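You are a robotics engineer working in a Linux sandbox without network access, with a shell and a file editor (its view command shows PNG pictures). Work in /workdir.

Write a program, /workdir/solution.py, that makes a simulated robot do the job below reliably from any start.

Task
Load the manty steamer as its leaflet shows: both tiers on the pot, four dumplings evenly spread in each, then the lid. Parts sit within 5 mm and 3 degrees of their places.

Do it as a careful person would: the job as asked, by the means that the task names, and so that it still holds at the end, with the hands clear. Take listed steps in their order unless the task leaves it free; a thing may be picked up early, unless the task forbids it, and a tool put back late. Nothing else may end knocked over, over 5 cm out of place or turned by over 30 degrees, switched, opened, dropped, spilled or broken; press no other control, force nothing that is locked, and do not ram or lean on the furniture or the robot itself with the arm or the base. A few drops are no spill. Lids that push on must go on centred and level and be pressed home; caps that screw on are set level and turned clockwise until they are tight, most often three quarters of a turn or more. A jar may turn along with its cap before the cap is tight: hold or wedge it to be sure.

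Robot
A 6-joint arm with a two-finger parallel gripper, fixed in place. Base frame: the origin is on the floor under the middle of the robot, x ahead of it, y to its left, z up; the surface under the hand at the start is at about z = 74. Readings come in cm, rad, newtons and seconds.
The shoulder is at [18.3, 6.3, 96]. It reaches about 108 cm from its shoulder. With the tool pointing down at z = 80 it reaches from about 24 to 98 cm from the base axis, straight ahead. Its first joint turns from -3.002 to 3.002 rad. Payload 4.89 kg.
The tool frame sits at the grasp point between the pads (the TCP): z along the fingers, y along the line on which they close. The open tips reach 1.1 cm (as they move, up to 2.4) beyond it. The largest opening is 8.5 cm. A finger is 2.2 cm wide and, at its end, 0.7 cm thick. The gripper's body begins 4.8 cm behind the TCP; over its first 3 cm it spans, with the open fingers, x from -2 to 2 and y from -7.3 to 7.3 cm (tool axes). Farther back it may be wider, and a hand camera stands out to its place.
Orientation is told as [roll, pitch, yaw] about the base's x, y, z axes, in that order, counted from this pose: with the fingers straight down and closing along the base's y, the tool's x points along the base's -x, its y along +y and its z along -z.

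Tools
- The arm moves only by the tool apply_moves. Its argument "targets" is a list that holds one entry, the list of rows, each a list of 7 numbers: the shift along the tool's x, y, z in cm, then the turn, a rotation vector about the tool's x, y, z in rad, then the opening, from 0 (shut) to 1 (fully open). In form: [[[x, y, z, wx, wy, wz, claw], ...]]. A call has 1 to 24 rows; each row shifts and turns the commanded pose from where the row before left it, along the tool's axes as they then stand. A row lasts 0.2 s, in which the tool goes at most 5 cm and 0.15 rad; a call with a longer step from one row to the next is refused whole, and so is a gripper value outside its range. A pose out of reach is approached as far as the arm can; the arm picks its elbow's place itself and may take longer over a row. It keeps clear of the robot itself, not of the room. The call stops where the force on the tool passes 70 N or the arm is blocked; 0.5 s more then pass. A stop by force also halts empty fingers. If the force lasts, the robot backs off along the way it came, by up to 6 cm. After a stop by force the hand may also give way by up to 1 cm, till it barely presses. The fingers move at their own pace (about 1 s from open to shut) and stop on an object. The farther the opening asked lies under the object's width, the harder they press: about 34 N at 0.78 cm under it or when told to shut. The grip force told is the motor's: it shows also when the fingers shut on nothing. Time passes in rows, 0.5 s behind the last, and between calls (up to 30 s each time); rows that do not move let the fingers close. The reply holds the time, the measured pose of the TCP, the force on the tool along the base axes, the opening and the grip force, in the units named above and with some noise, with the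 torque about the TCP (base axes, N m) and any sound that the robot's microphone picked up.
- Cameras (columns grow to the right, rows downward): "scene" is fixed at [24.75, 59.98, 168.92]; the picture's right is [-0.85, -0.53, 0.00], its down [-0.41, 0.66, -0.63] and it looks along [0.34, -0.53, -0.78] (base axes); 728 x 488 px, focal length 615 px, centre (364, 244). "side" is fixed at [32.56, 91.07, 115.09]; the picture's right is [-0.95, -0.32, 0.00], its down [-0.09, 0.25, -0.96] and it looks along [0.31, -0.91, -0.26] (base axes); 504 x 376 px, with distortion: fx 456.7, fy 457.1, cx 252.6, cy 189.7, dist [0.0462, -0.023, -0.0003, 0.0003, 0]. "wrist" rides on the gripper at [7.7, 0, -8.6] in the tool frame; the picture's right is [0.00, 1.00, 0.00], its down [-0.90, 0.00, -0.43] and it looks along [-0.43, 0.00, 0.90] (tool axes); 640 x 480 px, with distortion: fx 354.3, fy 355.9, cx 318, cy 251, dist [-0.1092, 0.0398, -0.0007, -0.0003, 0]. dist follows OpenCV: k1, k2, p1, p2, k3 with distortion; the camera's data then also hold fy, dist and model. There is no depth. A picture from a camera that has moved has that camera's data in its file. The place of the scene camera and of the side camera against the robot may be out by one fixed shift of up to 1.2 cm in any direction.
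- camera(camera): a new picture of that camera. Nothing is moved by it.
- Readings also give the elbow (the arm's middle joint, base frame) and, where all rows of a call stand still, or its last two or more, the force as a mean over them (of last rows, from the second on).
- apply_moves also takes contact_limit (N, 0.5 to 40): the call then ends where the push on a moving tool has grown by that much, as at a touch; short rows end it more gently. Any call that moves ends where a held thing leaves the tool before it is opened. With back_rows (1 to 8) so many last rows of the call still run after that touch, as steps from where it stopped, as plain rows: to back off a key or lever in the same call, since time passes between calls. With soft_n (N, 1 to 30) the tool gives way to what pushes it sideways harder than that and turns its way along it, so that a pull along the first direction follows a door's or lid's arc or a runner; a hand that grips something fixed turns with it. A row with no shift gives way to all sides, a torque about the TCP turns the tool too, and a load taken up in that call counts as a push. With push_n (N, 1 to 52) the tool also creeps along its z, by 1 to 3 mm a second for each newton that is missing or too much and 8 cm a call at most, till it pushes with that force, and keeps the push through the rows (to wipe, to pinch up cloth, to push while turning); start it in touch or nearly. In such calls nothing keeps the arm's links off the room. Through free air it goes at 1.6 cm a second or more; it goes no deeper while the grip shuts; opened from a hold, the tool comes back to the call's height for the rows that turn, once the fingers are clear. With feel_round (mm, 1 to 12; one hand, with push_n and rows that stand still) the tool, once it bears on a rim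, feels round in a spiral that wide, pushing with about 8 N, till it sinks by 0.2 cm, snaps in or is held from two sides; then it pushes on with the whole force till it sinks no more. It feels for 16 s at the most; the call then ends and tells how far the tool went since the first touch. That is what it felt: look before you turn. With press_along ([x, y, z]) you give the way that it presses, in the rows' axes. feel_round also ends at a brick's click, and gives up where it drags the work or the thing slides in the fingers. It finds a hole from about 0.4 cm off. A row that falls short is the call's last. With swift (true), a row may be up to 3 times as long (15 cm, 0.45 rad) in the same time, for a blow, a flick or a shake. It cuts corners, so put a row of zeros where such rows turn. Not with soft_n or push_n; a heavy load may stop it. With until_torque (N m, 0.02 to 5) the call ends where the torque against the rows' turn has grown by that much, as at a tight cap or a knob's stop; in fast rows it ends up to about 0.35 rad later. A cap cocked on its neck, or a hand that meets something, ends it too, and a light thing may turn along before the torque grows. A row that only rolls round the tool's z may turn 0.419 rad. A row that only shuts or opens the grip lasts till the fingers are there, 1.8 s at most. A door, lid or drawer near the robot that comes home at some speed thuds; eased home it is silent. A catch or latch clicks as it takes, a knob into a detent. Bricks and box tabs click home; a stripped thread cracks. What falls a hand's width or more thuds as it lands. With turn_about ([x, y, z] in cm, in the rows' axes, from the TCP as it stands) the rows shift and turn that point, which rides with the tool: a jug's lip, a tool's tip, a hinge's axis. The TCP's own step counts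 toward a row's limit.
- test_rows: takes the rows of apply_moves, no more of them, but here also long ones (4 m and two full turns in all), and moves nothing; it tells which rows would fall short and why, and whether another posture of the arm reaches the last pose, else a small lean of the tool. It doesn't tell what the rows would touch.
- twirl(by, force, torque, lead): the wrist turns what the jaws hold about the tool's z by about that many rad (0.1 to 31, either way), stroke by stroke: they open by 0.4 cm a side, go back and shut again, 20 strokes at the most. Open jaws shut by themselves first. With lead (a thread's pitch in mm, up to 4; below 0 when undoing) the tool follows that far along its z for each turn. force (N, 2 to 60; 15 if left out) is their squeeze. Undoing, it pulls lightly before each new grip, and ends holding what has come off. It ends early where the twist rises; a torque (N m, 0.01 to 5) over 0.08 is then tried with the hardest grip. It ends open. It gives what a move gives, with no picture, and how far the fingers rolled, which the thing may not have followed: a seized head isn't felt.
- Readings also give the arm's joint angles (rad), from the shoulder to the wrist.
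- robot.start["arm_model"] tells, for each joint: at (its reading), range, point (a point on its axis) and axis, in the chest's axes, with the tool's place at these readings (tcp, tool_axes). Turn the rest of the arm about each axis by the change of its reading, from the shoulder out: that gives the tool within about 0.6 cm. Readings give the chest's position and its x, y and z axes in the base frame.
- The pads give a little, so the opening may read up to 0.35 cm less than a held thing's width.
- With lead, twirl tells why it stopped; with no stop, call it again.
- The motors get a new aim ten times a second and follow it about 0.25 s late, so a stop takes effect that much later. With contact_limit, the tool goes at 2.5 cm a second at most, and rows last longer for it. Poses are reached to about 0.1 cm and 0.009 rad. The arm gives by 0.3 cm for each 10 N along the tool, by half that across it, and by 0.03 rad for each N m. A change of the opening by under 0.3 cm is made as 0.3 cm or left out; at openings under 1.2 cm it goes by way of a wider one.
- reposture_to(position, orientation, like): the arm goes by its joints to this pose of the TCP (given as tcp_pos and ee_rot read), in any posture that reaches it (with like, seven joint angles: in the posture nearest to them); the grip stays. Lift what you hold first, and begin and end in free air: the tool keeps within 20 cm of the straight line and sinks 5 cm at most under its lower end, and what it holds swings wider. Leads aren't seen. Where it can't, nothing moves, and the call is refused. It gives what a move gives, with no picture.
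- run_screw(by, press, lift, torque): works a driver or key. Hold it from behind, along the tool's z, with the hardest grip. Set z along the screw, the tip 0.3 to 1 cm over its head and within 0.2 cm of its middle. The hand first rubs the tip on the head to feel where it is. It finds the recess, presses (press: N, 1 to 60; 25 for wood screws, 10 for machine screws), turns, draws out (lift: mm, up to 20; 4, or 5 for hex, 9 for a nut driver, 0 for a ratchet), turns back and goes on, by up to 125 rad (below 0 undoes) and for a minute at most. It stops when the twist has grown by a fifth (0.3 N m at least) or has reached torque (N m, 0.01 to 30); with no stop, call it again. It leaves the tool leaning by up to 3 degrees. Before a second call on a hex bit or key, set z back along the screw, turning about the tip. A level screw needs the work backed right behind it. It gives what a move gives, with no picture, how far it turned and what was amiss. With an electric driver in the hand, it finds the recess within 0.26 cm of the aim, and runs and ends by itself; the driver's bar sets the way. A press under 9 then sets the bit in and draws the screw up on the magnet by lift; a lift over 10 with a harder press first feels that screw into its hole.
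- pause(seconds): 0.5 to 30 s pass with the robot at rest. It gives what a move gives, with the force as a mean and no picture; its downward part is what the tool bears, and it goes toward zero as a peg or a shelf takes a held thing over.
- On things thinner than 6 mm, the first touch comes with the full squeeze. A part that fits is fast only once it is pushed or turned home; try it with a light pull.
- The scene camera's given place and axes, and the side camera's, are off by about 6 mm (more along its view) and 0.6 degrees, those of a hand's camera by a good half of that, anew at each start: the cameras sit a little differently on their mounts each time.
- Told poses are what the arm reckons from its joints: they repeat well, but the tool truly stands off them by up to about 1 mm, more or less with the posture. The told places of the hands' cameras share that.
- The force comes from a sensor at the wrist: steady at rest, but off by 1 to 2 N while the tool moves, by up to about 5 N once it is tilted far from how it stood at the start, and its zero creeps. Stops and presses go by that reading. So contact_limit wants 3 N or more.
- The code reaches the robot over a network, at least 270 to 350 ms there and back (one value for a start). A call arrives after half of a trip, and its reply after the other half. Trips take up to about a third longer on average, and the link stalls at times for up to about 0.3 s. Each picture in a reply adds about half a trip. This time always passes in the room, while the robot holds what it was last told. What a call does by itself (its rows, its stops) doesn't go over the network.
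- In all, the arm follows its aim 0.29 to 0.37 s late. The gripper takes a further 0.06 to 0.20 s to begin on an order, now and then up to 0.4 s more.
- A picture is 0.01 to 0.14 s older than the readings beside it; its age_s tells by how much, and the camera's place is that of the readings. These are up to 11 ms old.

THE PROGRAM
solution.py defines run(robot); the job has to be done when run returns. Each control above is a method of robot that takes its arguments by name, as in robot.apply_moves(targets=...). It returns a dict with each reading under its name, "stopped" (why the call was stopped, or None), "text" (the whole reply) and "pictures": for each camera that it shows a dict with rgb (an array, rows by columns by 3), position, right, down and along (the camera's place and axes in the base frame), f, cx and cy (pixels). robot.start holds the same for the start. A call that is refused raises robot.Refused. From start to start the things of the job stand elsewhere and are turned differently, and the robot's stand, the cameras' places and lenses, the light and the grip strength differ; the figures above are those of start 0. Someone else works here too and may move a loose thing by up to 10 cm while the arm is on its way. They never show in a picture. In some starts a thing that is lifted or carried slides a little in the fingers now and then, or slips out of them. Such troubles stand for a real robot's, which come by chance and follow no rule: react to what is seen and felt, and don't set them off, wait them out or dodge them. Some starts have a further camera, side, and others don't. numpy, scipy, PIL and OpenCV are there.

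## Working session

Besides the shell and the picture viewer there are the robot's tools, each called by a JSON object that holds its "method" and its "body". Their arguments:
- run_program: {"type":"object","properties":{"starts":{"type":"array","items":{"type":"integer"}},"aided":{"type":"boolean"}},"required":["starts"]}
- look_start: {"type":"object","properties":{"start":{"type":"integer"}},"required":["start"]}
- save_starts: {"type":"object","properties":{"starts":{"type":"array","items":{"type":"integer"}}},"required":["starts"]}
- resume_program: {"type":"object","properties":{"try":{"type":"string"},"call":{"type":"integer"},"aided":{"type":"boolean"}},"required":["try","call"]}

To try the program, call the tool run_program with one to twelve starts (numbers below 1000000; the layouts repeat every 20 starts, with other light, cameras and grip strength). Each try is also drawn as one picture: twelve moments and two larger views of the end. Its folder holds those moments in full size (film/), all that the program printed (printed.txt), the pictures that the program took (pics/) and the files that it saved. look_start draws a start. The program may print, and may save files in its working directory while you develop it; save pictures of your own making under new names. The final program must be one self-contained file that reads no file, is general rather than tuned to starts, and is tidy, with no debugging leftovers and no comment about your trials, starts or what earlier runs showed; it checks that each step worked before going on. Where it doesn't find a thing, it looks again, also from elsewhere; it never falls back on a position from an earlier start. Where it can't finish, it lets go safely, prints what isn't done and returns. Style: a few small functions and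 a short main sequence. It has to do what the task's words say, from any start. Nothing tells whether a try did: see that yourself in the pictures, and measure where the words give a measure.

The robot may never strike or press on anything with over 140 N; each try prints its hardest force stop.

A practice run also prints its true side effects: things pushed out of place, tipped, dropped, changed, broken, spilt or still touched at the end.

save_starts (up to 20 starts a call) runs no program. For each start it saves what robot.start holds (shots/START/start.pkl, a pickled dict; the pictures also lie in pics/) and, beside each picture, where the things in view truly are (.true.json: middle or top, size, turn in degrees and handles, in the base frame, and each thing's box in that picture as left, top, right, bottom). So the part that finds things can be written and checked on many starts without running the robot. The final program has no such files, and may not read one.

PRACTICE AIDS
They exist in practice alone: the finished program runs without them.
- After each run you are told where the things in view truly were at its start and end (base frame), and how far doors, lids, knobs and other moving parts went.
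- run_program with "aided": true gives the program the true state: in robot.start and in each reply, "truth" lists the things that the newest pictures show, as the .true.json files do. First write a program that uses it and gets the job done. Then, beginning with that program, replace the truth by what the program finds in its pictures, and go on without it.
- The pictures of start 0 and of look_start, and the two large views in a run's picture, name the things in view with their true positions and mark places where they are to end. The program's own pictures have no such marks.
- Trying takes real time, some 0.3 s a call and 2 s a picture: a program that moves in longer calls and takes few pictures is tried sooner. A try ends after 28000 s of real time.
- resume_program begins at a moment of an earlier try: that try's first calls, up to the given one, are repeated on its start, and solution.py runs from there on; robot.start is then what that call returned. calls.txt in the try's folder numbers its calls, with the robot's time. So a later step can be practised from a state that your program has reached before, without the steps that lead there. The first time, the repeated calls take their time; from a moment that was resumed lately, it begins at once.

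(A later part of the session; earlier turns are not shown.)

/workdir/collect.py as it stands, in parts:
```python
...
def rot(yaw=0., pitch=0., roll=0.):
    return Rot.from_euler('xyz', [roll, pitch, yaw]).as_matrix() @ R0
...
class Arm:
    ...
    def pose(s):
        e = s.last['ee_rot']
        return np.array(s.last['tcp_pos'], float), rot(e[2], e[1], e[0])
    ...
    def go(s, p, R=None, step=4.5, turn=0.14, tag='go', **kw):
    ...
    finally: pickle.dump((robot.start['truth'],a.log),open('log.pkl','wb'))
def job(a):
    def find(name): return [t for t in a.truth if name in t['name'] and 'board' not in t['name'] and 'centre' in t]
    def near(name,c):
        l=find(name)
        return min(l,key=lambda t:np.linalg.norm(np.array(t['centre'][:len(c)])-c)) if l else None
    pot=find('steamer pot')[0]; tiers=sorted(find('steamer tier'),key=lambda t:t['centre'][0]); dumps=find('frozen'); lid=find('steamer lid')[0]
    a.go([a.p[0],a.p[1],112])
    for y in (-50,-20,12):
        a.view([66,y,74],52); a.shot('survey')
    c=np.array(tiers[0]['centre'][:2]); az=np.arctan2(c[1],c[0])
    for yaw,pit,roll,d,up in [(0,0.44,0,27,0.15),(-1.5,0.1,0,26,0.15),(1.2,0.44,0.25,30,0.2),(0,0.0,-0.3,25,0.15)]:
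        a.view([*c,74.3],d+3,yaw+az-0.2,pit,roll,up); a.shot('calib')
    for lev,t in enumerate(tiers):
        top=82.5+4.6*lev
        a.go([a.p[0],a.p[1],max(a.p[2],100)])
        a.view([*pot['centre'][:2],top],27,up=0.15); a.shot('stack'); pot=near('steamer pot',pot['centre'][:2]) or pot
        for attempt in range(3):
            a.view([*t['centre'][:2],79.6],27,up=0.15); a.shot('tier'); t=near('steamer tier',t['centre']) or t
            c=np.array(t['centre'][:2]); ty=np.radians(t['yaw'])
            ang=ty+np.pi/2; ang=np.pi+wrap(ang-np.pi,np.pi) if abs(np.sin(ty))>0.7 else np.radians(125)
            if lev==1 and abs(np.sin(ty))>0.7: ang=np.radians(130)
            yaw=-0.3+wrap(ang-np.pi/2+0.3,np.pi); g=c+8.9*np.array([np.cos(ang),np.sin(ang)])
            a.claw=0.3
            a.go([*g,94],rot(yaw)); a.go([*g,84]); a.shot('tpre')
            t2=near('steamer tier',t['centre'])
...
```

{"method": "run_program", "body": {"starts": [1,2,3,4,5,7,8,9,10,11,12,13], "aided": true}}

```text
start 1: the program ran to its end; ended at 53 s after 32 calls; force stops 0; side effects: none; picture: runs/006_start1/film.png
truly, at the start (base frame, cm): steamer pot middle [55.5, -24.7, 78.2], turned -87.0 degrees; steamer tier middle [35.8, 7.6, 76.8], turned -92.0 degrees; frozen dumpling middle [38.9, -34.4, 76.9], turned -133.0 degrees; frozen dumpling middle [39.9, -43.8, 76.9], turned 96.0 degrees; frozen dumpling middle [39.6, -52.2, 76.9], turned -176.0 degrees; frozen dumpling middle [40.6, -65.3, 76.2], turned -143.0 degrees; steamer tier middle [56.8, 9.4, 76.8], turned -93.0 degrees; frozen dumpling middle [29.5, -35.2, 76.9], turned 14.0 degrees; frozen dumpling middle [31.5, -43.1, 76.9], turned 139.0 degrees; frozen dumpling middle [31.8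, -52.2, 76.9], turned 12.0 degrees; frozen dumpling middle [26.0, -62.8, 76.2], turned 29.0 degrees; steamer lid middle [57.8, -51.0, 76.9], turned 159.0 degrees; dumpling board middle [35.7, -48.5, 74.6], turned -90.0 degrees
truly, at the end (base frame, cm): steamer pot middle [55.5, -24.7, 78.2], turned -87.0 degrees; steamer tier middle [35.8, 7.6, 76.8], turned -92.0 degrees; frozen dumpling middle [38.9, -34.4, 76.9], turned -133.0 degrees; frozen dumpling middle [39.9, -43.8, 76.9], turned 96.0 degrees; frozen dumpling middle [39.6, -52.2, 76.9], turned -176.0 degrees; frozen dumpling middle [40.6, -65.3, 76.2], turned -143.0 degrees; steamer tier middle [56.8, 9.4, 76.8], turned -93.0 degrees; frozen dumpling middle [29.5, -35.2, 76.9], turned 14.0 degrees; frozen dumpling middle [31.5, -43.1, 76.9], turned 139.0 degrees; frozen dumpling middle [31.8, -52.2, 76.9], turned 12.0 degrees; frozen dumpling middle [26.0, -62.8, 76.2], turned 29.0 degrees; steamer lid middle [57.8, -51.0, 76.9], turned 159.0 degrees; steamer leaflet middle [81.2, 10.1, 88.3], turned -95.0 degrees; bun box leaflet middle [86.4, -36.0, 88.3], turned -90.0 degrees
truly, parts that move: light switch rocker turns from -7 (shut) to 7 (open) degrees: 7 at the start, 7 to 7 on the way, 7 at the end
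tier lost

start 2: the program ran to its end; ended at 80 s after 44 calls; force stops 1, the hardest at 70 N; side effects: none; picture: runs/006_start2/film.png
truly, at the start (base frame, cm): steamer pot middle [70.5, -19.1, 78.2], turned 8.0 degrees; steamer tier middle [51.2, 8.0, 76.8], turned -87.0 degrees; frozen dumpling middle [56.0, -35.4, 76.9], turned -72.0 degrees; frozen dumpling middle [57.1, -44.8, 76.9], turned 44.0 degrees; frozen dumpling middle [54.6, -52.2, 76.9], turned -176.0 degrees; frozen dumpling middle [56.0, -62.5, 76.9], turned 39.0 degrees; steamer tier middle [75.9, 2.6, 76.8], turned -178.0 degrees; frozen dumpling middle [46.8, -37.4, 76.9], turned -82.0 degrees; frozen dumpling middle [46.8, -44.8, 76.9], turned -35.0 degrees; frozen dumpling middle [46.8, -52.2, 76.9], turned 12.0 degrees; frozen dumpling middle [41.0, -64.3, 75.7], turned -76.0 degrees; steamer lid middle [74.5, -44.1, 76.9], turned 160.0 degrees; dumpling board middle [50.7, -48.5, 74.6], turned -90.0 degrees
truly, at the end (base frame, cm): steamer pot middle [70.5, -19.1, 78.2], turned 8.0 degrees; steamer tier middle [51.4, 7.2, 76.8], turned -71.0 degrees; frozen dumpling middle [56.0, -35.4, 76.9], turned -72.0 degrees; frozen dumpling middle [57.1, -44.8, 76.9], turned 44.0 degrees; frozen dumpling middle [54.6, -52.2, 76.9], turned -176.0 degrees; frozen dumpling middle [56.0, -62.5, 76.9], turned 39.0 degrees; steamer tier middle [75.9, 2.6, 76.8], turned -178.0 degrees; frozen dumpling middle [46.8, -37.4, 76.9], turned -82.0 degrees; frozen dumpling middle [46.8, -44.8, 76.9], turned -35.0 degrees; frozen dumpling middle [46.8, -52.2, 76.9], turned 12.0 degrees; frozen dumpling middle [41.0, -64.3, 75.7], turned -76.0 degrees; steamer lid middle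 [74.5, -44.1, 76.9], turned 160.0 degrees; bun box leaflet middle [101.4, -36.0, 88.3], turned -90.0 degrees; dumpling board middle [50.7, -48.5, 74.6], turned -90.0 degrees
truly, parts that move: light switch rocker turns from -7 (shut) to 7 (open) degrees: 7 at the start, 7 to 7 on the way, 7 at the end
tier moved {'name': 'steamer tier', 'centre': [51.2, 8.0, 76.8], 'size': [23.8, 18.3, 5.6], 'yaw': -87.0, 'tilt': 0, 'foot_top_z': [74.0, 79.6]} {'name': 'steamer tier', 'centre': [50.4, 7.8, 80.2], 'size': [23.8, 18.3, 5.6], 'yaw': -89.0, 'tilt': 26, 'foot_top_z': [71.2, 89.1]}
tier moved {'name': 'steamer tier', 'centre': [51.7, 7.3, 76.8], 'size': [23.8, 18.3, 5.6], 'yaw': -79.0, 'tilt': 0, 'foot_top_z': [74.0, 79.6]} {'name': 'steamer tier', 'centre': [50.6, 7.0, 78.4], 'size': [23.8, 18.3, 5.6], 'yaw': -78.0, 'tilt': 12, 'foot_top_z': [72.7, 84.1]}
STOP go 64.8 stopped in row 3: the force on the tool passed its limit at 70 N (the readings are from after the stop); the commanded pose is now the measured one
tier lost

start 3: the program ran to its end; ended at 52 s after 32 calls; force stops 0; side effects: none; picture: runs/006_start3/film.png
truly, at the start (base frame, cm): steamer pot middle [69.6, -15.8, 78.2], turned -89.0 degrees; steamer tier middle [51.8, 11.3, 76.8], turned -95.0 degrees; frozen dumpling middle [54.6, -32.4, 76.9], turned 90.0 degrees; frozen dumpling middle [54.6, -39.8, 76.9], turned 137.0 degrees; frozen dumpling middle [54.6, -47.2, 76.9], turned -176.0 degrees; frozen dumpling middle [60.4, -59.2, 75.7], turned -74.0 degrees; steamer tier middle [75.2, 13.3, 76.8], turned -95.0 degrees; frozen dumpling middle [41.4, -32.2, 76.3], turned 102.0 degrees; frozen dumpling middle [46.8, -39.8, 76.9], turned -35.0 degrees; frozen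 dumpling middle [46.8, -47.2, 76.9], turned 12.0 degrees; frozen dumpling middle [44.1, -58.1, 76.9], turned -35.0 degrees; steamer lid middle [74.3, -43.7, 76.9], turned -97.0 degrees; dumpling board middle [50.7, -43.5, 74.6], turned -90.0 degrees
truly, at the end (base frame, cm): steamer pot middle [69.6, -15.8, 78.2], turned -89.0 degrees; steamer tier middle [52.0, 11.1, 76.8], turned -96.0 degrees; frozen dumpling middle [54.6, -32.4, 76.9], turned 90.0 degrees; frozen dumpling middle [54.6, -39.8, 76.9], turned 137.0 degrees; frozen dumpling middle [54.6, -47.2, 76.9], turned -176.0 degrees; frozen dumpling middle [60.4, -59.2, 75.7], turned -74.0 degrees; steamer tier middle [75.2, 13.3, 76.8], turned -95.0 degrees; frozen dumpling middle [41.4, -32.2, 76.3], turned 102.0 degrees; frozen dumpling middle [46.8, -39.8, 76.9], turned -35.0 degrees; frozen dumpling middle [46.8, -47.2, 76.9], turned 12.0 degrees; frozen dumpling middle [44.1, -58.1, 76.9], turned -35.0 degrees; steamer lid middle [74.3, -43.7, 76.9], turned -97.0 degrees; dumpling board middle [50.7, -43.5, 74.6], turned -90.0 degrees
tier lost

start 4: the program ran to its end; ended at 53 s after 32 calls; force stops 0; side effects: none; picture: runs/006_start4/film.png
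truly, at the start (base frame, cm): steamer pot middle [53.6, -29.0, 78.2], turned -84.0 degrees; steamer tier middle [42.0, -2.5, 76.8], turned -90.0 degrees; frozen dumpling middle [44.6, -47.4, 76.9], turned 90.0 degrees; frozen dumpling middle [44.6, -54.8, 76.9], turned 137.0 degrees; frozen dumpling middle [45.0, -64.0, 76.9], turned -75.0 degrees; frozen dumpling middle [47.7, -72.6, 76.9], turned 50.0 degrees; steamer tier middle [65.8, -1.7, 76.8], turned -8.0 degrees; frozen dumpling middle [32.0, -42.5, 76.2], turned 1.0 degrees; frozen dumpling middle [33.0, -52.3, 76.9], turned 90.0 degrees; frozen dumpling middle [36.8, -62.2, 76.9], turned 12.0 degrees; frozen dumpling middle [35.6, -71.7, 76.9], turned -132.0 degrees; steamer lid middle [65.4, -56.5, 76.9], turned -23.0 degrees; dumpling board middle [40.7, -58.5, 74.6], turned -90.0 degrees
truly, at the end (base frame, cm): steamer pot middle [53.6, -29.0, 78.2], turned -84.0 degrees; steamer tier middle [42.0, -2.5, 76.8], turned -90.0 degrees; frozen dumpling middle [44.6, -47.4, 76.9], turned 90.0 degrees; frozen dumpling middle [44.6, -54.8, 76.9], turned 137.0 degrees; frozen dumpling middle [45.0, -64.0, 76.9], turned -75.0 degrees; frozen dumpling middle [47.7, -72.6, 76.9], turned 50.0 degrees; steamer tier middle [65.8, -1.7, 76.8], turned -8.0 degrees; frozen dumpling middle [32.0, -42.5, 76.2], turned 1.0 degrees; frozen dumpling middle [33.0, -52.3, 76.9], turned 90.0 degrees; frozen dumpling middle [36.8, -62.2, 76.9], turned 12.0 degrees; frozen dumpling middle [35.6, -71.7, 76.9], turned -132.0 degrees; steamer lid middle [65.4, -56.5, 76.9], turned -23.0 degrees; dumpling board middle [40.7, -58.5, 74.6], turned -90.0 degrees
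truly, parts that move: light switch rocker turns from -7 (shut) to 7 (open) degrees: 7 at the start, 7 to 7 on the way, 7 at the end
tier lost

start 5: the program ran to its end; ended at 55 s after 32 calls; force stops 0; side effects: none; picture: runs/006_start5/film.png
truly, at the start (base frame, cm): steamer pot middle [68.2, -14.5, 78.2], turned -90.0 degrees; steamer tier middle [56.7, 11.7, 76.8], turned -87.0 degrees; frozen dumpling middle [54.9, -31.4, 76.9], turned 154.0 degrees; frozen dumpling middle [59.2, -39.8, 76.9], turned 139.0 degrees; frozen dumpling middle [59.4, -47.2, 76.9], turned -174.0 degrees; frozen dumpling middle [58.0, -60.5, 76.2], turned 105.0 degrees; steamer tier middle [79.6, 13.8, 76.8], turned -90.0 degrees; frozen dumpling middle [47.8, -31.9, 76.9], turned 167.0 degrees; frozen dumpling middle [48.5, -41.2, 76.9], turned -149.0 degrees; frozen dumpling middle [50.7, -50.1, 76.9], turned -163.0 degrees; frozen dumpling middle [48.2, -60.1, 76.3], turned 21.0 degrees; steamer lid middle [78.9, -46.4, 76.9], turned -70.0 degrees; checked towel middle [61.9, 37.2, 76.0], its own corners [[58.9, 44.1, 74.1], [71.3, 39.1, 74.1], [73.5, 29.7, 74.1], [51.6, 35.2, 74.2]], 22% lying open
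truly, at the end (base frame, cm): steamer pot middle [68.2, -14.5, 78.2], turned -90.0 degrees; steamer tier middle [56.7, 11.7, 76.8], turned -87.0 degrees; frozen dumpling middle [54.9, -31.4, 76.9], turned 154.0 degrees; frozen dumpling middle [59.2, -39.8, 76.9], turned 139.0 degrees; frozen dumpling middle [59.4, -47.2, 76.9], turned -174.0 degrees; frozen dumpling middle [58.0, -60.5, 76.2], turned 105.0 degrees; steamer tier middle [79.6, 13.8, 76.8], turned -90.0 degrees; frozen dumpling middle [47.8, -31.9, 76.9], turned 167.0 degrees; frozen dumpling middle [48.5, -41.2, 76.9], turned -149.0 degrees; frozen dumpling middle [50.7, -50.1, 76.9], turned -163.0 degrees; frozen dumpling middle [48.2, -60.1, 76.3], turned 21.0 degrees; steamer lid middle [78.9, -46.4, 76.9], turned -70.0 degrees; dumpling board middle [55.4, -43.6, 74.6], turned -88.0 degrees; checked towel middle [61.9, 37.2, 76.0], its own corners [[58.9, 44.1, 74.1], [71.3, 39.1, 74.1], [73.5, 29.7, 74.1], [51.6, 35.2, 74.2]], 22% lying open
tier lost

start 7: the program ran to its end; ended at 55 s after 32 calls; force stops 1, the hardest at 106 N; side effects: none; picture: runs/006_start7/film.png
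truly, at the start (base frame, cm): steamer pot middle [69.0, -18.1, 78.2], turned -18.0 degrees; steamer tier middle [52.4, 8.6, 76.8], turned -89.0 degrees; frozen dumpling middle [57.7, -38.0, 76.9], turned 159.0 degrees; frozen dumpling middle [59.3, -45.2, 76.3], turned -87.0 degrees; frozen dumpling middle [53.3, -52.1, 76.9], turned -178.0 degrees; frozen dumpling middle [54.7, -62.7, 76.9], turned 80.0 degrees; steamer tier middle [73.0, 7.5, 76.8], turned -90.0 degrees; frozen dumpling middle [45.0, -34.0, 76.9], turned 19.0 degrees; frozen dumpling middle [44.2, -42.2, 76.9], turned -73.0 degrees; frozen dumpling middle [45.5, -51.9, 76.9], turned 10.0 degrees; frozen dumpling middle [46.4, -64.7, 76.3], turned -96.0 degrees; steamer lid middle [73.5, -51.7, 76.9], turned -4.0 degrees; dumpling board middle [49.5, -48.3, 74.6], turned -92.0 degrees
truly, at the end (base frame, cm): steamer pot middle [69.0, -18.1, 78.2], turned -18.0 degrees; steamer tier middle [52.7, 8.5, 76.8], turned -89.0 degrees; frozen dumpling middle [57.7, -38.0, 76.9], turned 159.0 degrees; frozen dumpling middle [59.3, -45.2, 76.3], turned -87.0 degrees; frozen dumpling middle [53.3, -52.1, 76.9], turned -178.0 degrees; frozen dumpling middle [54.7, -62.7, 76.9], turned 80.0 degrees; steamer tier middle [73.0, 7.5, 76.8], turned -90.0 degrees; frozen dumpling middle [45.0, -34.0, 76.9], turned 19.0 degrees; frozen dumpling middle [44.2, -42.2, 76.9], turned -73.0 degrees; frozen dumpling middle [45.5, -51.9, 76.9], turned 10.0 degrees; frozen dumpling middle [46.4, -64.7, 76.3], turned -96.0 degrees; steamer lid middle [73.5, -51.7, 76.9], turned -4.0 degrees; dumpling board middle [49.5, -48.3, 74.6], turned -92.0 degrees; bun box leaflet middle [101.4, -36.0, 88.3], turned -90.0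 degrees
tier lost

start 8: the program ran to its end; ended at 52 s after 32 calls; force stops 1, the hardest at 70 N; side effects: none; picture: runs/006_start8/film.png
truly, at the start (base frame, cm): steamer pot middle [62.1, -15.0, 78.2], turned -173.0 degrees; steamer tier middle [51.6, 10.2, 76.8], turned -87.0 degrees; frozen dumpling middle [55.0, -30.8, 76.9], turned -107.0 degrees; frozen dumpling middle [57.7, -39.5, 76.9], turned 23.0 degrees; frozen dumpling middle [53.6, -46.8, 76.9], turned 179.0 degrees; frozen dumpling middle [57.0, -54.0, 76.9], turned -164.0 degrees; steamer tier middle [75.7, 6.8, 76.8], turned -179.0 degrees; frozen dumpling middle [41.4, -28.3, 76.3], turned 43.0 degrees; frozen dumpling middle [46.4, -38.8, 76.9], turned -40.0 degrees; frozen dumpling middle [45.8, -46.1, 76.9], turned 7.0 degrees; frozen dumpling middle [45.4, -56.2, 76.9], turned -160.0 degrees; steamer lid middle [75.1, -38.9, 76.9], turned -70.0 degrees; dumpling board middle [50.0, -42.8, 74.6], turned -95.0 degrees
truly, at the end (base frame, cm): steamer pot middle [62.1, -15.0, 78.2], turned -173.0 degrees; steamer tier middle [50.8, 10.3, 76.8], turned -83.0 degrees; frozen dumpling middle [55.0, -30.8, 76.9], turned -107.0 degrees; frozen dumpling middle [57.7, -39.5, 76.9], turned 23.0 degrees; frozen dumpling middle [53.6, -46.8, 76.9], turned 179.0 degrees; frozen dumpling middle [57.0, -54.0, 76.9], turned -164.0 degrees; steamer tier middle [75.7, 6.8, 76.8], turned -179.0 degrees; frozen dumpling middle [41.4, -28.3, 76.3], turned 43.0 degrees; frozen dumpling middle [46.4, -38.8, 76.9], turned -40.0 degrees; frozen dumpling middle [45.8, -46.1, 76.9], turned 7.0 degrees; frozen dumpling middle [45.4, -56.2, 76.9], turned -160.0 degrees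; steamer lid middle [75.1, -38.9, 76.9], turned -70.0 degrees; dumpling board middle [50.0, -42.8, 74.6], turned -95.0 degrees; bun box leaflet middle [101.4, -31.0, 88.3], turned -90.0 degrees
STOP go 39.2 stopped in row 3: the force on the tool passed its limit at 70 N (the readings are from after the stop); the commanded pose is now the measured one
tier lost

start 9: the program ran to its end; ended at 49 s after 32 calls; force stops 0; side effects: none; picture: runs/006_start9/film.png
truly, at the start (base frame, cm): steamer pot middle [50.4, -14.2, 78.2], turned -93.0 degrees; steamer tier middle [41.1, 12.6, 76.8], turned -87.0 degrees; frozen dumpling middle [42.8, -32.5, 76.9], turned 95.0 degrees; frozen dumpling middle [43.5, -39.9, 76.9], turned 142.0 degrees; frozen dumpling middle [44.2, -47.2, 76.9], turned -171.0 degrees; frozen dumpling middle [47.1, -59.6, 76.4], turned 114.0 degrees; steamer tier middle [63.7, 16.0, 76.8], turned -90.0 degrees; frozen dumpling middle [35.1, -33.2, 76.9], turned -77.0 degrees; frozen dumpling middle [35.7, -40.6, 76.9], turned -30.0 degrees; frozen dumpling middle [36.4, -48.0, 76.9], turned 17.0 degrees; frozen dumpling middle [33.6, -58.9, 76.9], turned 173.0 degrees; steamer lid middle [63.8, -41.5, 76.9], turned -104.0 degrees; dumpling board middle [40.0, -43.9, 74.6], turned -85.0 degrees
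truly, at the end (base frame, cm): steamer pot middle [50.4, -14.2, 78.2], turned -93.0 degrees; steamer tier middle [41.1, 12.6, 76.8], turned -87.0 degrees; frozen dumpling middle [42.8, -32.5, 76.9], turned 95.0 degrees; frozen dumpling middle [43.5, -39.9, 76.9], turned 142.0 degrees; frozen dumpling middle [44.2, -47.2, 76.9], turned -171.0 degrees; frozen dumpling middle [47.1, -59.6, 76.4], turned 114.0 degrees; steamer tier middle [63.7, 16.0, 76.8], turned -90.0 degrees; frozen dumpling middle [35.1, -33.2, 76.9], turned -77.0 degrees; frozen dumpling middle [35.7, -40.6, 76.9], turned -30.0 degrees; frozen dumpling middle [36.4, -48.0, 76.9], turned 17.0 degrees; frozen dumpling middle [33.6, -58.9, 76.9], turned 173.0 degrees; steamer lid middle [63.8, -41.5, 76.9], turned -104.0 degrees; dumpling board middle [40.0, -43.9, 74.6], turned -85.0 degrees
truly, parts that move: light switch rocker turns from -7 (shut) to 7 (open) degrees: 7 at the start, 7 to 7 on the way, 7 at the end
tier lost

start 10: the program ran to its end; ended at 53 s after 32 calls; force stops 0; side effects: none; picture: runs/006_start10/film.png
truly, at the start (base frame, cm): steamer pot middle [70.9, -7.2, 78.2], turned 178.0 degrees; steamer tier middle [56.4, 18.6, 76.8], turned -94.0 degrees; frozen dumpling middle [57.5, -26.9, 76.9], turned 92.0 degrees; frozen dumpling middle [57.7, -34.3, 76.9], turned 139.0 degrees; frozen dumpling middle [57.9, -41.7, 76.9], turned -174.0 degrees; frozen dumpling middle [63.8, -54.2, 75.7], turned 143.0 degrees; steamer tier middle [81.2, 16.1, 76.8], turned -171.0 degrees; frozen dumpling middle [49.4, -21.8, 76.3], turned 116.0 degrees; frozen dumpling middle [49.9, -34.5, 76.9], turned -33.0 degrees; frozen dumpling middle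 [50.1, -41.9, 76.9], turned 14.0 degrees; frozen dumpling middle [56.2, -48.6, 76.9], turned -70.0 degrees; steamer lid middle [81.1, -32.5, 76.9], turned -116.0 degrees; dumpling board middle [53.9, -38.1, 74.6], turned -88.0 degrees
truly, at the end (base frame, cm): steamer pot middle [70.9, -7.2, 78.2], turned 178.0 degrees; steamer tier middle [56.4, 18.6, 76.8], turned -94.0 degrees; frozen dumpling middle [57.5, -26.9, 76.9], turned 92.0 degrees; frozen dumpling middle [57.7, -34.3, 76.9], turned 139.0 degrees; frozen dumpling middle [57.9, -41.7, 76.9], turned -174.0 degrees; frozen dumpling middle [63.8, -54.2, 75.7], turned 143.0 degrees; steamer tier middle [81.2, 16.1, 76.8], turned -171.0 degrees; frozen dumpling middle [49.4, -21.8, 76.3], turned 116.0 degrees; frozen dumpling middle [49.9, -34.5, 76.9], turned -33.0 degrees; frozen dumpling middle [50.1, -41.9, 76.9], turned 14.0 degrees; frozen dumpling middle [56.2, -48.6, 76.9], turned -70.0 degrees; steamer lid middle [81.1, -32.5, 76.9], turned -116.0 degrees; dumpling board middle [53.9, -38.1, 74.6], turned -88.0 degrees; bun box leaflet middle [106.4, -26.0, 88.3], turned -90.0 degrees
tier lost

start 11: the program ran to its end; ended at 55 s after 32 calls; force stops 0; side effects: none; picture: runs/006_start11/film.png
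truly, at the start (base frame, cm): steamer pot middle [64.2, -8.2, 78.2], turned -92.0 degrees; steamer tier middle [51.1, 18.1, 76.8], turned -93.0 degrees; frozen dumpling middle [54.9, -27.2, 76.9], turned 22.0 degrees; frozen dumpling middle [52.9, -35.4, 76.9], turned 136.0 degrees; frozen dumpling middle [52.8, -42.8, 76.9], turned -177.0 degrees; frozen dumpling middle [51.8, -55.5, 76.3], turned 8.0 degrees; steamer tier middle [74.2, 19.7, 76.8], turned -90.0 degrees; frozen dumpling middle [48.0, -28.0, 76.9], turned 174.0 degrees; frozen dumpling middle [42.6, -35.8, 76.9], turned 74.0 degrees; frozen dumpling middle [45.0, -42.6, 76.9], turned 11.0 degrees; frozen dumpling middle [43.1, -55.1, 76.4], turned 26.0 degrees; steamer lid middle [74.2, -37.0, 76.9], turned 45.0 degrees; checked towel middle [56.9, 42.2, 76.0], its own corners [[53.9, 49.1, 74.1], [66.3, 44.1, 74.1], [68.5, 34.7, 74.1], [46.6, 40.2, 74.2]], 22% lying open
truly, at the end (base frame, cm): steamer pot middle [64.2, -8.2, 78.2], turned -92.0 degrees; steamer tier middle [51.1, 18.1, 76.8], turned -93.0 degrees; frozen dumpling middle [54.9, -27.2, 76.9], turned 22.0 degrees; frozen dumpling middle [52.9, -35.4, 76.9], turned 136.0 degrees; frozen dumpling middle [52.8, -42.8, 76.9], turned -177.0 degrees; frozen dumpling middle [51.8, -55.5, 76.3], turned 8.0 degrees; steamer tier middle [74.2, 19.7, 76.8], turned -90.0 degrees; frozen dumpling middle [48.0, -28.0, 76.9], turned 174.0 degrees; frozen dumpling middle [42.6, -35.8, 76.9], turned 74.0 degrees; frozen dumpling middle [45.0, -42.6, 76.9], turned 11.0 degrees; frozen dumpling middle [43.1, -55.1, 76.4], turned 26.0 degrees; steamer lid middle [74.2, -37.0, 76.9], turned 45.0 degrees; checked towel middle [56.9, 42.2, 76.0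], its own corners [[53.9, 49.1, 74.1], [66.3, 44.1, 74.1], [68.5, 34.7, 74.1], [46.6, 40.2, 74.2]], 22% lying open; dumpling board middle [49.0, -39.0, 74.6], turned -91.0 degrees
tier lost

start 12: the program ran to its end; ended at 54 s after 32 calls; force stops 0; side effects: none; picture: runs/006_start12/film.png
truly, at the start (base frame, cm): steamer pot middle [53.0, -23.7, 78.2], turned -93.0 degrees; steamer tier middle [42.6, 3.8, 76.8], turned -92.0 degrees; frozen dumpling middle [44.6, -42.4, 76.9], turned 90.0 degrees; frozen dumpling middle [46.6, -48.5, 76.9], turned -173.0 degrees; frozen dumpling middle [44.6, -57.2, 76.9], turned -176.0 degrees; frozen dumpling middle [50.3, -64.4, 76.3], turned 138.0 degrees; steamer tier middle [65.8, 3.7, 76.8], turned -81.0 degrees; frozen dumpling middle [34.7, -37.1, 76.3], turned -162.0 degrees; frozen dumpling middle [34.5, -46.1, 76.9], turned 147.0 degrees; frozen dumpling middle [36.8, -57.2, 76.9], turned 12.0 degrees; frozen dumpling middle [36.8, -64.6, 76.9], turned 59.0 degrees; steamer lid middle [61.8, -48.6, 76.9], turned 100.0 degrees; dumpling board middle [40.7, -53.5, 74.6], turned -90.0 degrees
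truly, at the end (base frame, cm): steamer pot middle [53.0, -23.7, 78.2], turned -93.0 degrees; steamer tier middle [42.6, 3.8, 76.8], turned -92.0 degrees; frozen dumpling middle [44.6, -42.4, 76.9], turned 90.0 degrees; frozen dumpling middle [46.6, -48.5, 76.9], turned -173.0 degrees; frozen dumpling middle [44.6, -57.2, 76.9], turned -176.0 degrees; frozen dumpling middle [50.3, -64.4, 76.3], turned 138.0 degrees; steamer tier middle [65.8, 3.7, 76.8], turned -81.0 degrees; frozen dumpling middle [34.7, -37.1, 76.3], turned -162.0 degrees; frozen dumpling middle [34.5, -46.1, 76.9], turned 147.0 degrees; frozen dumpling middle [36.8, -57.2, 76.9], turned 12.0 degrees; frozen dumpling middle [36.8, -64.6, 76.9], turned 59.0 degrees; steamer lid middle [61.8, -48.6, 76.9], turned 100.0 degrees; dumpling board middle [40.7, -53.5, 74.6], turned -90.0 degrees
truly, parts that move: light switch rocker turns from -7 (shut) to 7 (open) degrees: 7 at the start, 7 to 7 on the way, 7 at the end
tier lost

start 13: the program ran to its end; ended at 54 s after 32 calls; force stops 0; side effects: none; picture: runs/006_start13/film.png
truly, at the start (base frame, cm): steamer pot middle [64.7, -13.4, 78.2], turned 2.0 degrees; steamer tier middle [46.4, 13.7, 76.8], turned -93.0 degrees; frozen dumpling middle [49.6, -32.4, 76.9], turned 90.0 degrees; frozen dumpling middle [49.6, -39.8, 76.9], turned 137.0 degrees; frozen dumpling middle [49.6, -47.2, 76.9], turned -176.0 degrees; frozen dumpling middle [50.5, -58.0, 76.9], turned 34.0 degrees; steamer tier middle [67.9, 12.6, 76.8], turned -88.0 degrees; frozen dumpling middle [36.4, -32.2, 76.3], turned 129.0 degrees; frozen dumpling middle [41.8, -39.8, 76.9], turned -35.0 degrees; frozen dumpling middle [39.6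, -47.9, 76.9], turned 160.0 degrees; frozen dumpling middle [39.6, -56.9, 76.9], turned -155.0 degrees; steamer lid middle [66.5, -39.1, 76.9], turned -178.0 degrees; dumpling board middle [45.7, -43.5, 74.6], turned -90.0 degrees
truly, at the end (base frame, cm): steamer pot middle [64.7, -13.4, 78.2], turned 2.0 degrees; steamer tier middle [46.5, 13.7, 76.8], turned -93.0 degrees; frozen dumpling middle [49.6, -32.4, 76.9], turned 90.0 degrees; frozen dumpling middle [49.6, -39.8, 76.9], turned 137.0 degrees; frozen dumpling middle [49.6, -47.2, 76.9], turned -176.0 degrees; frozen dumpling middle [50.5, -58.0, 76.9], turned 34.0 degrees; steamer tier middle [67.9, 12.6, 76.8], turned -88.0 degrees; frozen dumpling middle [36.4, -32.2, 76.3], turned 129.0 degrees; frozen dumpling middle [41.8, -39.8, 76.9], turned -35.0 degrees; frozen dumpling middle [39.6, -47.9, 76.9], turned 160.0 degrees; frozen dumpling middle [39.6, -56.9, 76.9], turned -155.0 degrees; steamer lid middle [66.5, -39.1, 76.9], turned -178.0 degrees; dumpling board middle [45.7, -43.5, 74.6], turned -90.0 degrees; bun box leaflet middle [96.4, -31.0, 88.3], turned -90.0 degrees; steamer leaflet middle [89.0, 14.5, 88.3], turned -84.0 degrees
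tier lost
```

```bash
cd /workdir; cat > showlog.py <<'EOF'
import pickle,sys,numpy as np
from scipy.spatial.transform import Rotation as Rot
R0 = np.diag([-1.0, 1.0, -1.0])
T,L=pickle.load(open(sys.argv[1]+'/log.pkl','rb'))
np.set_printoptions(precision=3,suppress=True,linewidth=200)
for e in L:
    r=e['read']; p,R=e['cmd']; Rm=Rot.from_euler('xyz',r['ee_rot']).as_matrix()@R0
    if 'pic' in e: print('   pic',e['pic'],e['tag']); continue
    print(e['tag'],r['t'],r['tcp_pos'],r['ee_rot'],'err',np.array(r['tcp_pos'])-p,Rot.from_matrix(Rm@R.T).as_rotvec(),r['contact_force'],r['finger_gap'],(r['stopped'] or '')[:40])
EOF
python3 showlog.py runs/006_start4;  python3 showlog.py runs/006_start8 | tail -22
```

```text
go 1.5 [38.97, -43.9, 111.99] [-0.002, 0.0, 0.002] err [ 0.   -0.01 -0.01] [-0.002 -0.    -0.   ] [0.0, 0.4, -0.4] 8.51 
go 3.9 [61.85, -48.52, 114.21] [-0.003, 0.334, 0.002] err [-7.224  1.48  -0.737] [-0.003 -0.106  0.003] [-0.7, -0.9, -0.2] 8.51 
   pic 1 survey
go 7.1 [61.84, -18.5, 114.08] [-0.005, 0.335, 0.0] err [-7.234  1.5   -0.867] [-0.005 -0.105  0.002] [-0.6, -1.1, 0.0] 8.51 
   pic 2 survey
go 10.4 [61.82, 13.53, 114.03] [-0.005, 0.335, 0.0] err [-7.254  1.53  -0.917] [-0.005 -0.105  0.002] [-0.5, -0.5, -0.3] 8.51 
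   pic 3 survey
go 13.5 [44.51, -3.04, 90.44] [0.026, 0.335, -0.251] err [-4.905  1.428 -2.824] [-0.003 -0.108 -0.001] [-0.5, -0.2, -0.8] 8.51 
   pic 4 calib
go 17.5 [36.94, -2.13, 90.1] [0.105, 0.113, -1.747] err [-4.853  1.455 -3.644] [-0.006 -0.105  0.001] [0.0, 1.2, -0.5] 8.51 
   pic 5 calib
go 23.0 [47.18, 3.04, 93.06] [0.162, 0.379, 0.908] err [-5.188  1.418 -2.537] [ 0.    -0.101  0.003] [-0.2, -1.6, 0.2] 8.51 
   pic 6 calib
go 26.3 [38.21, 4.29, 88.45] [-0.272, -0.105, -0.262] err [-4.663  1.368 -3.514] [-0.    -0.109 -0.001] [1.0, -0.5, 0.7] 8.51 
   pic 7 calib
go 28.4 [37.31, 4.29, 96.44] [-0.272, -0.105, -0.26] err [-5.563  1.368 -3.56 ] [ 0.    -0.109  0.001] [0.9, -0.8, 0.9] 8.51 
go 31.2 [55.39, -27.55, 96.78] [0.0, 0.337, 0.002] err [-5.445  1.45  -1.681] [ 0.    -0.103  0.002] [-0.6, -0.6, -0.3] 8.51 
   pic 8 stack
go 34.4 [44.14, -1.08, 92.73] [-0.005, 0.335, 0.002] err [-5.095  1.42  -2.831] [-0.005 -0.105  0.004] [-0.7, -1.3, -0.2] 8.51 
   pic 9 tier
go 38.5 [28.27, -1.1, 89.52] [0.106, 0.0, -1.571] err [-4.83  1.4  -4.48] [-0.    -0.106 -0.   ] [0.7, 0.5, -0.2] 2.56 
go 39.7 [28.47, -1.07, 87.58] [0.103, 0.0, -1.569] err [-4.63  1.43  3.58] [ 0.    -0.103  0.002] [0.6, 0.3, 0.0] 2.56 
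   pic 10 tpre
go 41.5 [28.46, -1.06, 87.57] [0.105, 0.0, -1.569] err [-4.64  1.44  8.67] [ 0.    -0.105  0.002] [0.6, 0.0, -0.3] 2.56 
grip 43.3 [28.46, -1.06, 87.57] [0.105, 0.0, -1.569] err [-4.64  1.44  8.67] [ 0.    -0.105  0.002] [0.5, 0.1, -0.2] 0.0 
   pic 11 tgrip
tlift 45.7 [27.25, -1.03, 99.04] [0.105, -0.002, -1.569] err [-5.85  1.47  8.64] [-0.002 -0.105  0.002] [0.2, 0.9, -0.6] 0.0 
   pic 12 tlift
tcarry 49.7 [47.18, -27.5, 106.21] [0.101, -0.015, -1.463] err [-6.42  1.5  10.81] [-0.004 -0.102  0.004] [0.0, 0.5, -0.4] 0.0 
   pic 13 tcarry
tover 52.1 [39.17, -28.47, 98.3] [0.105, -0.016, -1.464] err [-5.579  1.46   9.9  ] [-0.005 -0.106  0.003] [0.2, 0.6, -0.2] 0.0 
   pic 14 tover
   pic 5 calib
go 23.0 [58.64, 23.04, 93.95] [0.148, 0.403, 1.157] err [-1.956  6.24  -1.647] [-0.002 -0.1    0.004] [0.7, 0.1, -0.2] 8.51 
   pic 6 calib
go 26.4 [49.57, 21.86, 89.35] [-0.297, -0.101, -0.003] err [-1.509  6.193 -2.614] [ 0.003 -0.101  0.002] [0.9, 0.4, 1.0] 8.51 
   pic 7 calib
go 28.3 [48.66, 21.88, 97.34] [-0.295, -0.101, -0.001] err [-2.419  6.213 -2.66 ] [ 0.005 -0.101  0.004] [0.6, 0.4, 0.5] 8.51 
go 30.8 [67.09, -8.81, 97.75] [0.005, 0.337, 0.0] err [-2.245  6.19  -0.711] [ 0.005 -0.103 -0.002] [0.7, -0.9, -1.0] 8.51 
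   pic 8 stack
go 33.7 [56.86, 16.46, 93.76] [0.0, 0.335, 0.0] err [-1.975  6.26  -1.801] [ 0.    -0.105  0.   ] [0.8, -0.3, -1.0] 8.51 
   pic 9 tier
go 37.5 [41.07, 15.9, 90.53] [0.105, -0.004, -1.513] err [-1.642  6.166 -3.47 ] [ 0.002 -0.105  0.006] [0.5, 0.5, -0.3] 2.55 
go 39.2 [42.08, 15.92, 81.82] [0.105, -0.006, -1.515] err [0. 0. 0.] [0. 0. 0.] [-1.3, 0.8, 2.1] 2.53 stopped in row 3: the force on the tool 
   pic 10 tpre
go 41.2 [42.14, 15.5, 81.81] [0.106, -0.009, -1.513] err [ 0.024 -0.071  0.155] [-0.003 -0.001  0.002] [0.2, -1.2, 2.9] 2.55 stopped in row 1: the force on the tool 
grip 42.8 [42.16, 15.59, 81.93] [0.103, -0.007, -1.515] err [0.044 0.019 0.275] [-0.001  0.002 -0.   ] [0.3, 0.0, 5.9] 0.0 
   pic 11 tgrip
tlift 45.0 [42.71, 9.79, 90.35] [0.101, -0.004, -1.513] err [-0.002  0.056 -0.05 ] [0.002 0.004 0.002] [-0.2, 0.6, 0.1] 0.0 
   pic 12 tlift
tcarry 48.8 [62.17, -15.02, 95.22] [0.002, 0.005, 0.124] err [ 0.07 -0.02 -0.18] [0.001 0.005 0.002] [0.2, -0.1, -0.4] 0.0 
   pic 13 tcarry
tover 51.1 [63.23, -23.83, 88.23] [0.002, 0.004, 0.122] err [ 0.045  0.004 -0.17 ] [ 0.001  0.004 -0.   ] [0.2, 0.3, -0.5] 0.0 
   pic 14 tover
```

View /workdir/runs/006_start4/film.png

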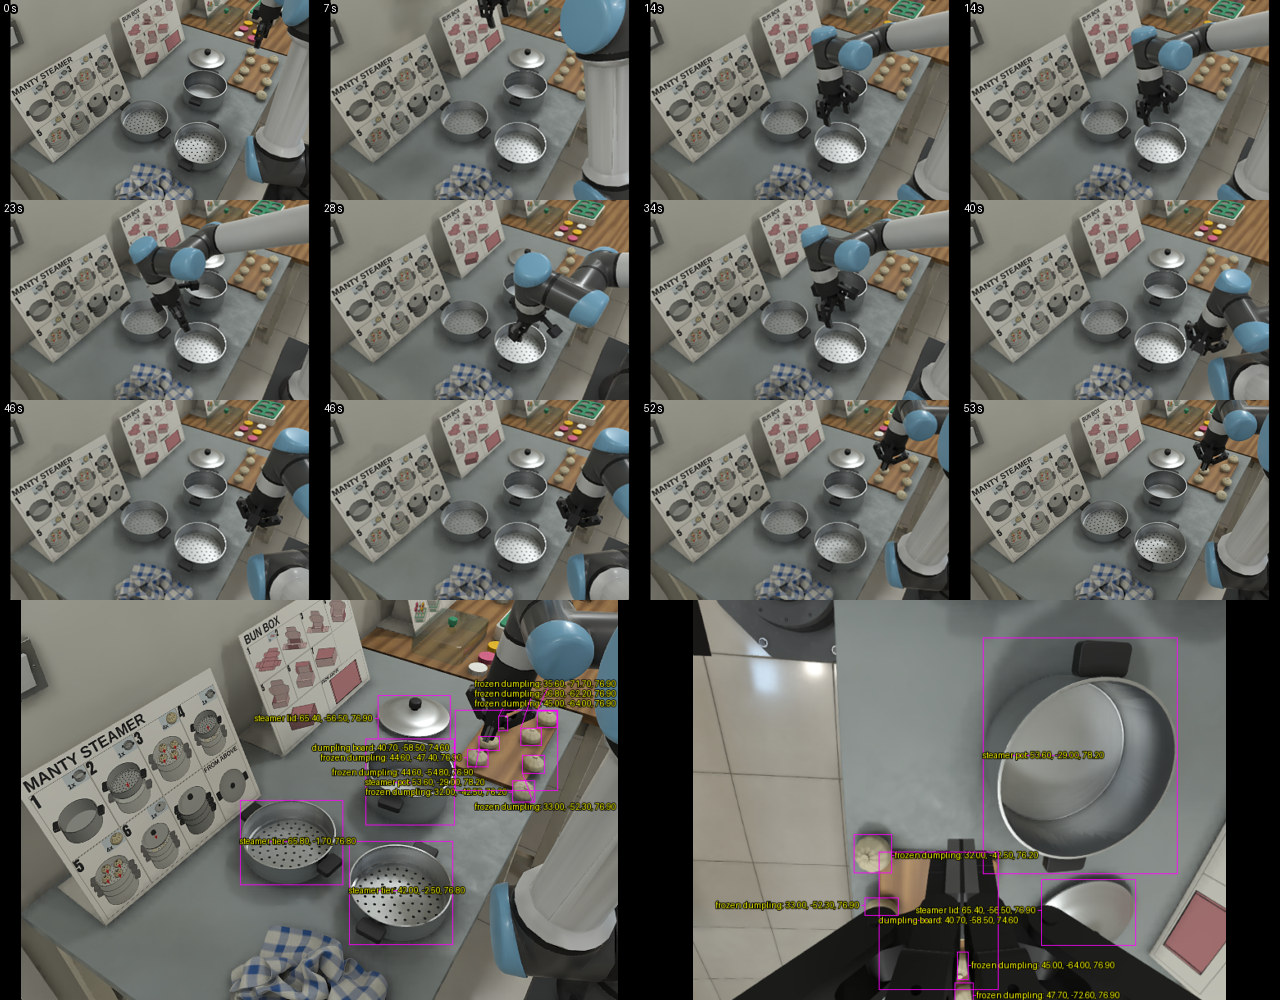

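```bash
cd /workdir; python3 - <<'EOF'
import pickle
for s in (4,8):
    T,L=pickle.load(open(f'runs/006_start{s}/log.pkl','rb'))
    for e in L:
        if 'pic' not in e and (e is L[1] or 'short' in e['read']['text'] or len(e['read']['text'].split('\n'))>12): print(s,e['tag'],e['cmd'][0],'\n',e['read']['text'],'\n', [k for k in e['read']][14:])
EOF
```

```text
4 go [ 69.07367474 -50.         114.94692735] 
 t: 3.9
tcp_pos: [61.85, -48.52, 114.21]
ee_rot: [-0.003, 0.334, 0.002]
contact_force: [-0.7, -0.9, -0.2]
wrist_torque: [0.17, -0.09, -0.04]
finger_gap: 8.51
gripper_force: 0.2
joint angles: [-0.817, 0.984, 0.0, 0.054, 0.81, 1.815, -0.791]
elbow: [30.69, -25.3, 119.5]
out of reach, approached as far as the arm can: row 6 (row 6: joint 3 at its end (1 is at the shoulder); short by 3.0 cm and 0.035 rad)
joints allow a turn about the tool's z of: [3.84, -2.269]
chest position: [0.02, -0.01, 96.0]
chest axes: [[1.0, 0.0001, 0.0], [-0.0001, 1.0, 0.0], [0.0, 0.0, 1.0]] 
 ['chest axes']
4 go [33.1 -2.5 84. ] 
 t: 39.7
tcp_pos: [28.47, -1.07, 87.58]
ee_rot: [0.103, 0.0, -1.569]
contact_force: [0.6, 0.3, 0.0]
wrist_torque: [-0.06, 0.1, 0.0]
finger_gap: 2.56
gripper_force: 0.0
joint angles: [-0.787, -0.857, 0.0, 2.763, 1.979, 1.497, 0.785]
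elbow: [-16.21, 23.3, 123.8]
out of reach, approached as far as the arm can: row 1 (row 1: the arm would meet the robot's body; short by 1.4 cm and 0.0 rad)
joints allow a turn about the tool's z of: [2.269, -0.175]
chest position: [0.02, -0.01, 96.0]
chest axes: [[1.0, 0.0, 0.0], [0.0, 1.0, 0.0], [0.0, 0.0, 1.0]] 
 ['chest axes']
4 go [33.1 -2.5 78.9] 
 t: 41.5
tcp_pos: [28.46, -1.06, 87.57]
ee_rot: [0.105, 0.0, -1.569]
contact_force: [0.6, 0.0, -0.3]
wrist_torque: [-0.02, 0.08, 0.0]
finger_gap: 2.56
gripper_force: 0.1
joint angles: [-0.787, -0.86, 0.0, 2.765, 1.979, 1.497, 0.785]
elbow: [-16.21, 23.3, 123.71]
out of reach, approached as far as the arm can: row 1 (row 1: the arm would meet the robot's body; short by 2.6 cm and 0.0 rad)
joints allow a turn about the tool's z of: [2.269, -0.175]
chest position: [0.02, -0.01, 96.0]
chest axes: [[1.0, 0.0, 0.0], [0.0, 1.0, 0.0], [0.0, 0.0, 1.0]] 
 ['chest axes']
4 grip [33.1 -2.5 78.9] 
 t: 43.3
tcp_pos: [28.46, -1.06, 87.57]
ee_rot: [0.105, 0.0, -1.569]
contact_force: [0.5, 0.1, -0.2]
mean force: [0.57, 0.2, -0.02]
wrist_torque: [-0.04, 0.08, 0.01]
finger_gap: 0.0
gripper_force: 25.0
joint angles: [-0.787, -0.86, 0.0, 2.765, 1.979, 1.497, 0.785]
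elbow: [-16.21, 23.3, 123.71]
joints allow a turn about the tool's z of: [2.269, -0.175]
chest position: [0.02, -0.01, 96.0]
chest axes: [[1.0, 0.0, 0.0], [0.0, 1.0, 0.0], [0.0, 0.0, 1.0]] 
 ['chest axes']
8 go [ 69.07367474 -50.         114.94692735] 
 t: 3.8
tcp_pos: [65.06, -43.78, 114.14]
ee_rot: [0.0, 0.333, 0.004]
contact_force: [0.5, -0.5, -1.5]
wrist_torque: [0.05, 0.15, 0.0]
finger_gap: 8.51
gripper_force: 0.0
joint angles: [-0.747, 0.983, 0.0, 0.054, 0.789, 1.796, -0.723]
elbow: [32.4, -23.51, 119.62]
out of reach, approached as far as the arm can: row 6 (row 6: joint 3 at its end (1 is at the shoulder); short by 3.0 cm and 0.052 rad)
joints allow a turn about the tool's z of: [3.665, -2.269]
chest position: [0.02, -0.0, 95.99]
chest axes: [[1.0, 0.0, -0.0002], [0.0, 1.0, 0.0001], [0.0002, -0.0001, 1.0]] 
 ['chest axes']
8 go [42.08 15.92 81.82] 
 t: 39.2
tcp_pos: [42.08, 15.92, 81.82]
ee_rot: [0.105, -0.006, -1.515]
contact_force: [-1.3, 0.8, 2.1]
wrist_torque: [-0.12, -0.11, -0.01]
finger_gap: 2.53
gripper_force: 0.1
joint angles: [0.073, 0.099, 0.0, 2.494, 2.698, 1.578, 1.587]
elbow: [10.21, 1.0, 138.31]
joints allow a turn about the tool's z of: [1.396, -4.538]
chest position: [-0.01, 0.01, 95.99]
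chest axes: [[1.0, 0.0, 0.0001], [0.0, 1.0, 0.0], [-0.0001, 0.0, 1.0]]
stops so far: 1, the hardest at 70 N
stopped in row 3: the force on the tool passed its limit at 70 N (the readings are from after the stop); the commanded pose is now the measured one 
 ['stops so far', 'stopped in row 3']
8 go [42.11570473 15.57064383 81.65508654] 
 t: 41.2
tcp_pos: [42.14, 15.5, 81.81]
ee_rot: [0.106, -0.009, -1.513]
contact_force: [0.2, -1.2, 2.9]
wrist_torque: [-0.07, -0.1, -0.02]
finger_gap: 2.55
gripper_force: 0.1
joint angles: [0.065, 0.098, 0.0, 2.498, 2.7, 1.581, 1.576]
elbow: [10.1, 1.02, 138.3]
joints allow a turn about the tool's z of: [1.396, -4.538]
chest position: [-0.0, 0.01, 95.99]
chest axes: [[1.0, 0.0, 0.0001], [0.0, 1.0, 0.0], [-0.0001, 0.0, 1.0]]
stops so far: 1, the hardest at 70 N
stopped in row 1: the force on the tool changed by as much as was asked; the commanded pose now lies on the row's line, as far along as the tool got 
 ['stops so far', 'stopped in row 1']
8 grip [42.11570473 15.57064383 81.65508654] 
 t: 42.8
tcp_pos: [42.16, 15.59, 81.93]
ee_rot: [0.103, -0.007, -1.515]
contact_force: [0.3, 0.0, 5.9]
mean force: [0.26, 0.05, 7.13]
wrist_torque: [-0.09, 0.0, 0.02]
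finger_gap: 0.0
gripper_force: 23.5
joint angles: [0.065, 0.096, 0.0, 2.492, 2.691, 1.58, 1.58]
elbow: [10.01, 1.01, 138.29]
joints allow a turn about the tool's z of: [1.396, -4.538]
chest position: [-0.01, 0.01, 95.99]
chest axes: [[1.0, 0.0, 0.0001], [0.0, 1.0, 0.0], [-0.0001, 0.0, 1.0]]
stops so far: 1, the hardest at 70 N 
 ['chest axes', 'stops so far']
8 tlift [42.71219714  9.73420999 90.4       ] 
 t: 45.0
tcp_pos: [42.71, 9.79, 90.35]
ee_rot: [0.101, -0.004, -1.513]
contact_force: [-0.2, 0.6, 0.1]
wrist_torque: [-0.09, -0.03, -0.03]
finger_gap: 0.0
gripper_force: 23.1
joint angles: [-0.11, -0.182, 0.0, 2.423, 2.342, 1.557, 1.405]
elbow: [-1.48, 1.5, 137.8]
joints allow a turn about the tool's z of: [1.571, -4.363]
chest position: [-0.0, 0.01, 95.99]
chest axes: [[1.0, 0.0, 0.0], [0.0, 1.0, 0.0], [0.0, 0.0, 1.0]]
stops so far: 1, the hardest at 70 N 
 ['stops so far']
8 tcarry [ 62.1 -15.   95.4] 
 t: 48.8
tcp_pos: [62.17, -15.02, 95.22]
ee_rot: [0.002, 0.005, 0.124]
contact_force: [0.2, -0.1, -0.4]
wrist_torque: [0.0, 0.03, 0.0]
finger_gap: 0.0
gripper_force: 23.5
joint angles: [-0.494, 0.276, 0.0, 1.756, 2.026, 1.573, -0.618]
elbow: [16.5, -4.89, 136.9]
joints allow a turn about the tool's z of: [3.665, -2.443]
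chest position: [-0.0, 0.01, 95.99]
chest axes: [[1.0, -0.0001, 0.0], [0.0001, 1.0, 0.0], [0.0, 0.0, 1.0]]
stops so far: 1, the hardest at 70 N 
 ['stops so far']
8 tover [ 63.18463716 -23.83366075  88.4       ] 
 t: 51.1
tcp_pos: [63.23, -23.83, 88.23]
ee_rot: [0.002, 0.004, 0.122]
contact_force: [0.2, 0.3, -0.5]
wrist_torque: [-0.06, 0.03, 0.0]
finger_gap: 0.0
gripper_force: 23.3
joint angles: [-0.611, 0.442, 0.0, 1.723, 2.161, 1.571, -0.733]
elbow: [21.3, -9.89, 134.39]
joints allow a turn about the tool's z of: [3.665, -2.269]
chest position: [-0.0, -0.0, 95.99]
chest axes: [[1.0, 0.0, 0.0], [0.0, 1.0, 0.0001], [0.0, -0.0001, 1.0]]
stops so far: 1, the hardest at 70 N 
 ['stops so far']
```

```bash
cd /workdir; python3 - <<'EOF'
s=open('collect.py').read()
s=s[:s.index('def job(a)')]+'''
def job(a):
    np.set_printoptions(precision=3,suppress=True)
    def test(p,R):
        rv=Rot.from_matrix(a.R.T@R).as_rotvec()
        r=a.r.test_rows(targets=[[[*map(float,a.R.T@(np.array(p)-a.p)),*map(float,rv),1.0]]]); print(p,{k:v for k,v in r.items() if k not in('truth',)})
    a.go([50,0,105],rot())
    test([60,0,100],rot()); test([69,-50,115],rot(0,0.44)); test([27,5,79],rot(-1.5)); test([30,5,79],rot(-1.5)); test([92,-40,105],rot())
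    rng=np.random.default_rng(0)
    def err(): 
        p,R=a.pose(); return p-a.p, Rot.from_matrix(R@a.R.T).as_rotvec()
    for i in range(8):
        a.go(np.array([55,-15,100])+rng.uniform(-8,8,3),rot(rng.uniform(-1,1))); print('far',*err())
        a.go(a.p+[0,0,-3]); print('  down',*err())
        a.go(a.p-err()[0]*[1,1,0]); print('  corr',*err())
        a.go(a.p+[0,0,-1],step=0.5,contact_limit=5); print('  slow',*err())
'''
open('solution.py','w').write(s)
EOF
```

```text
(no output)
```

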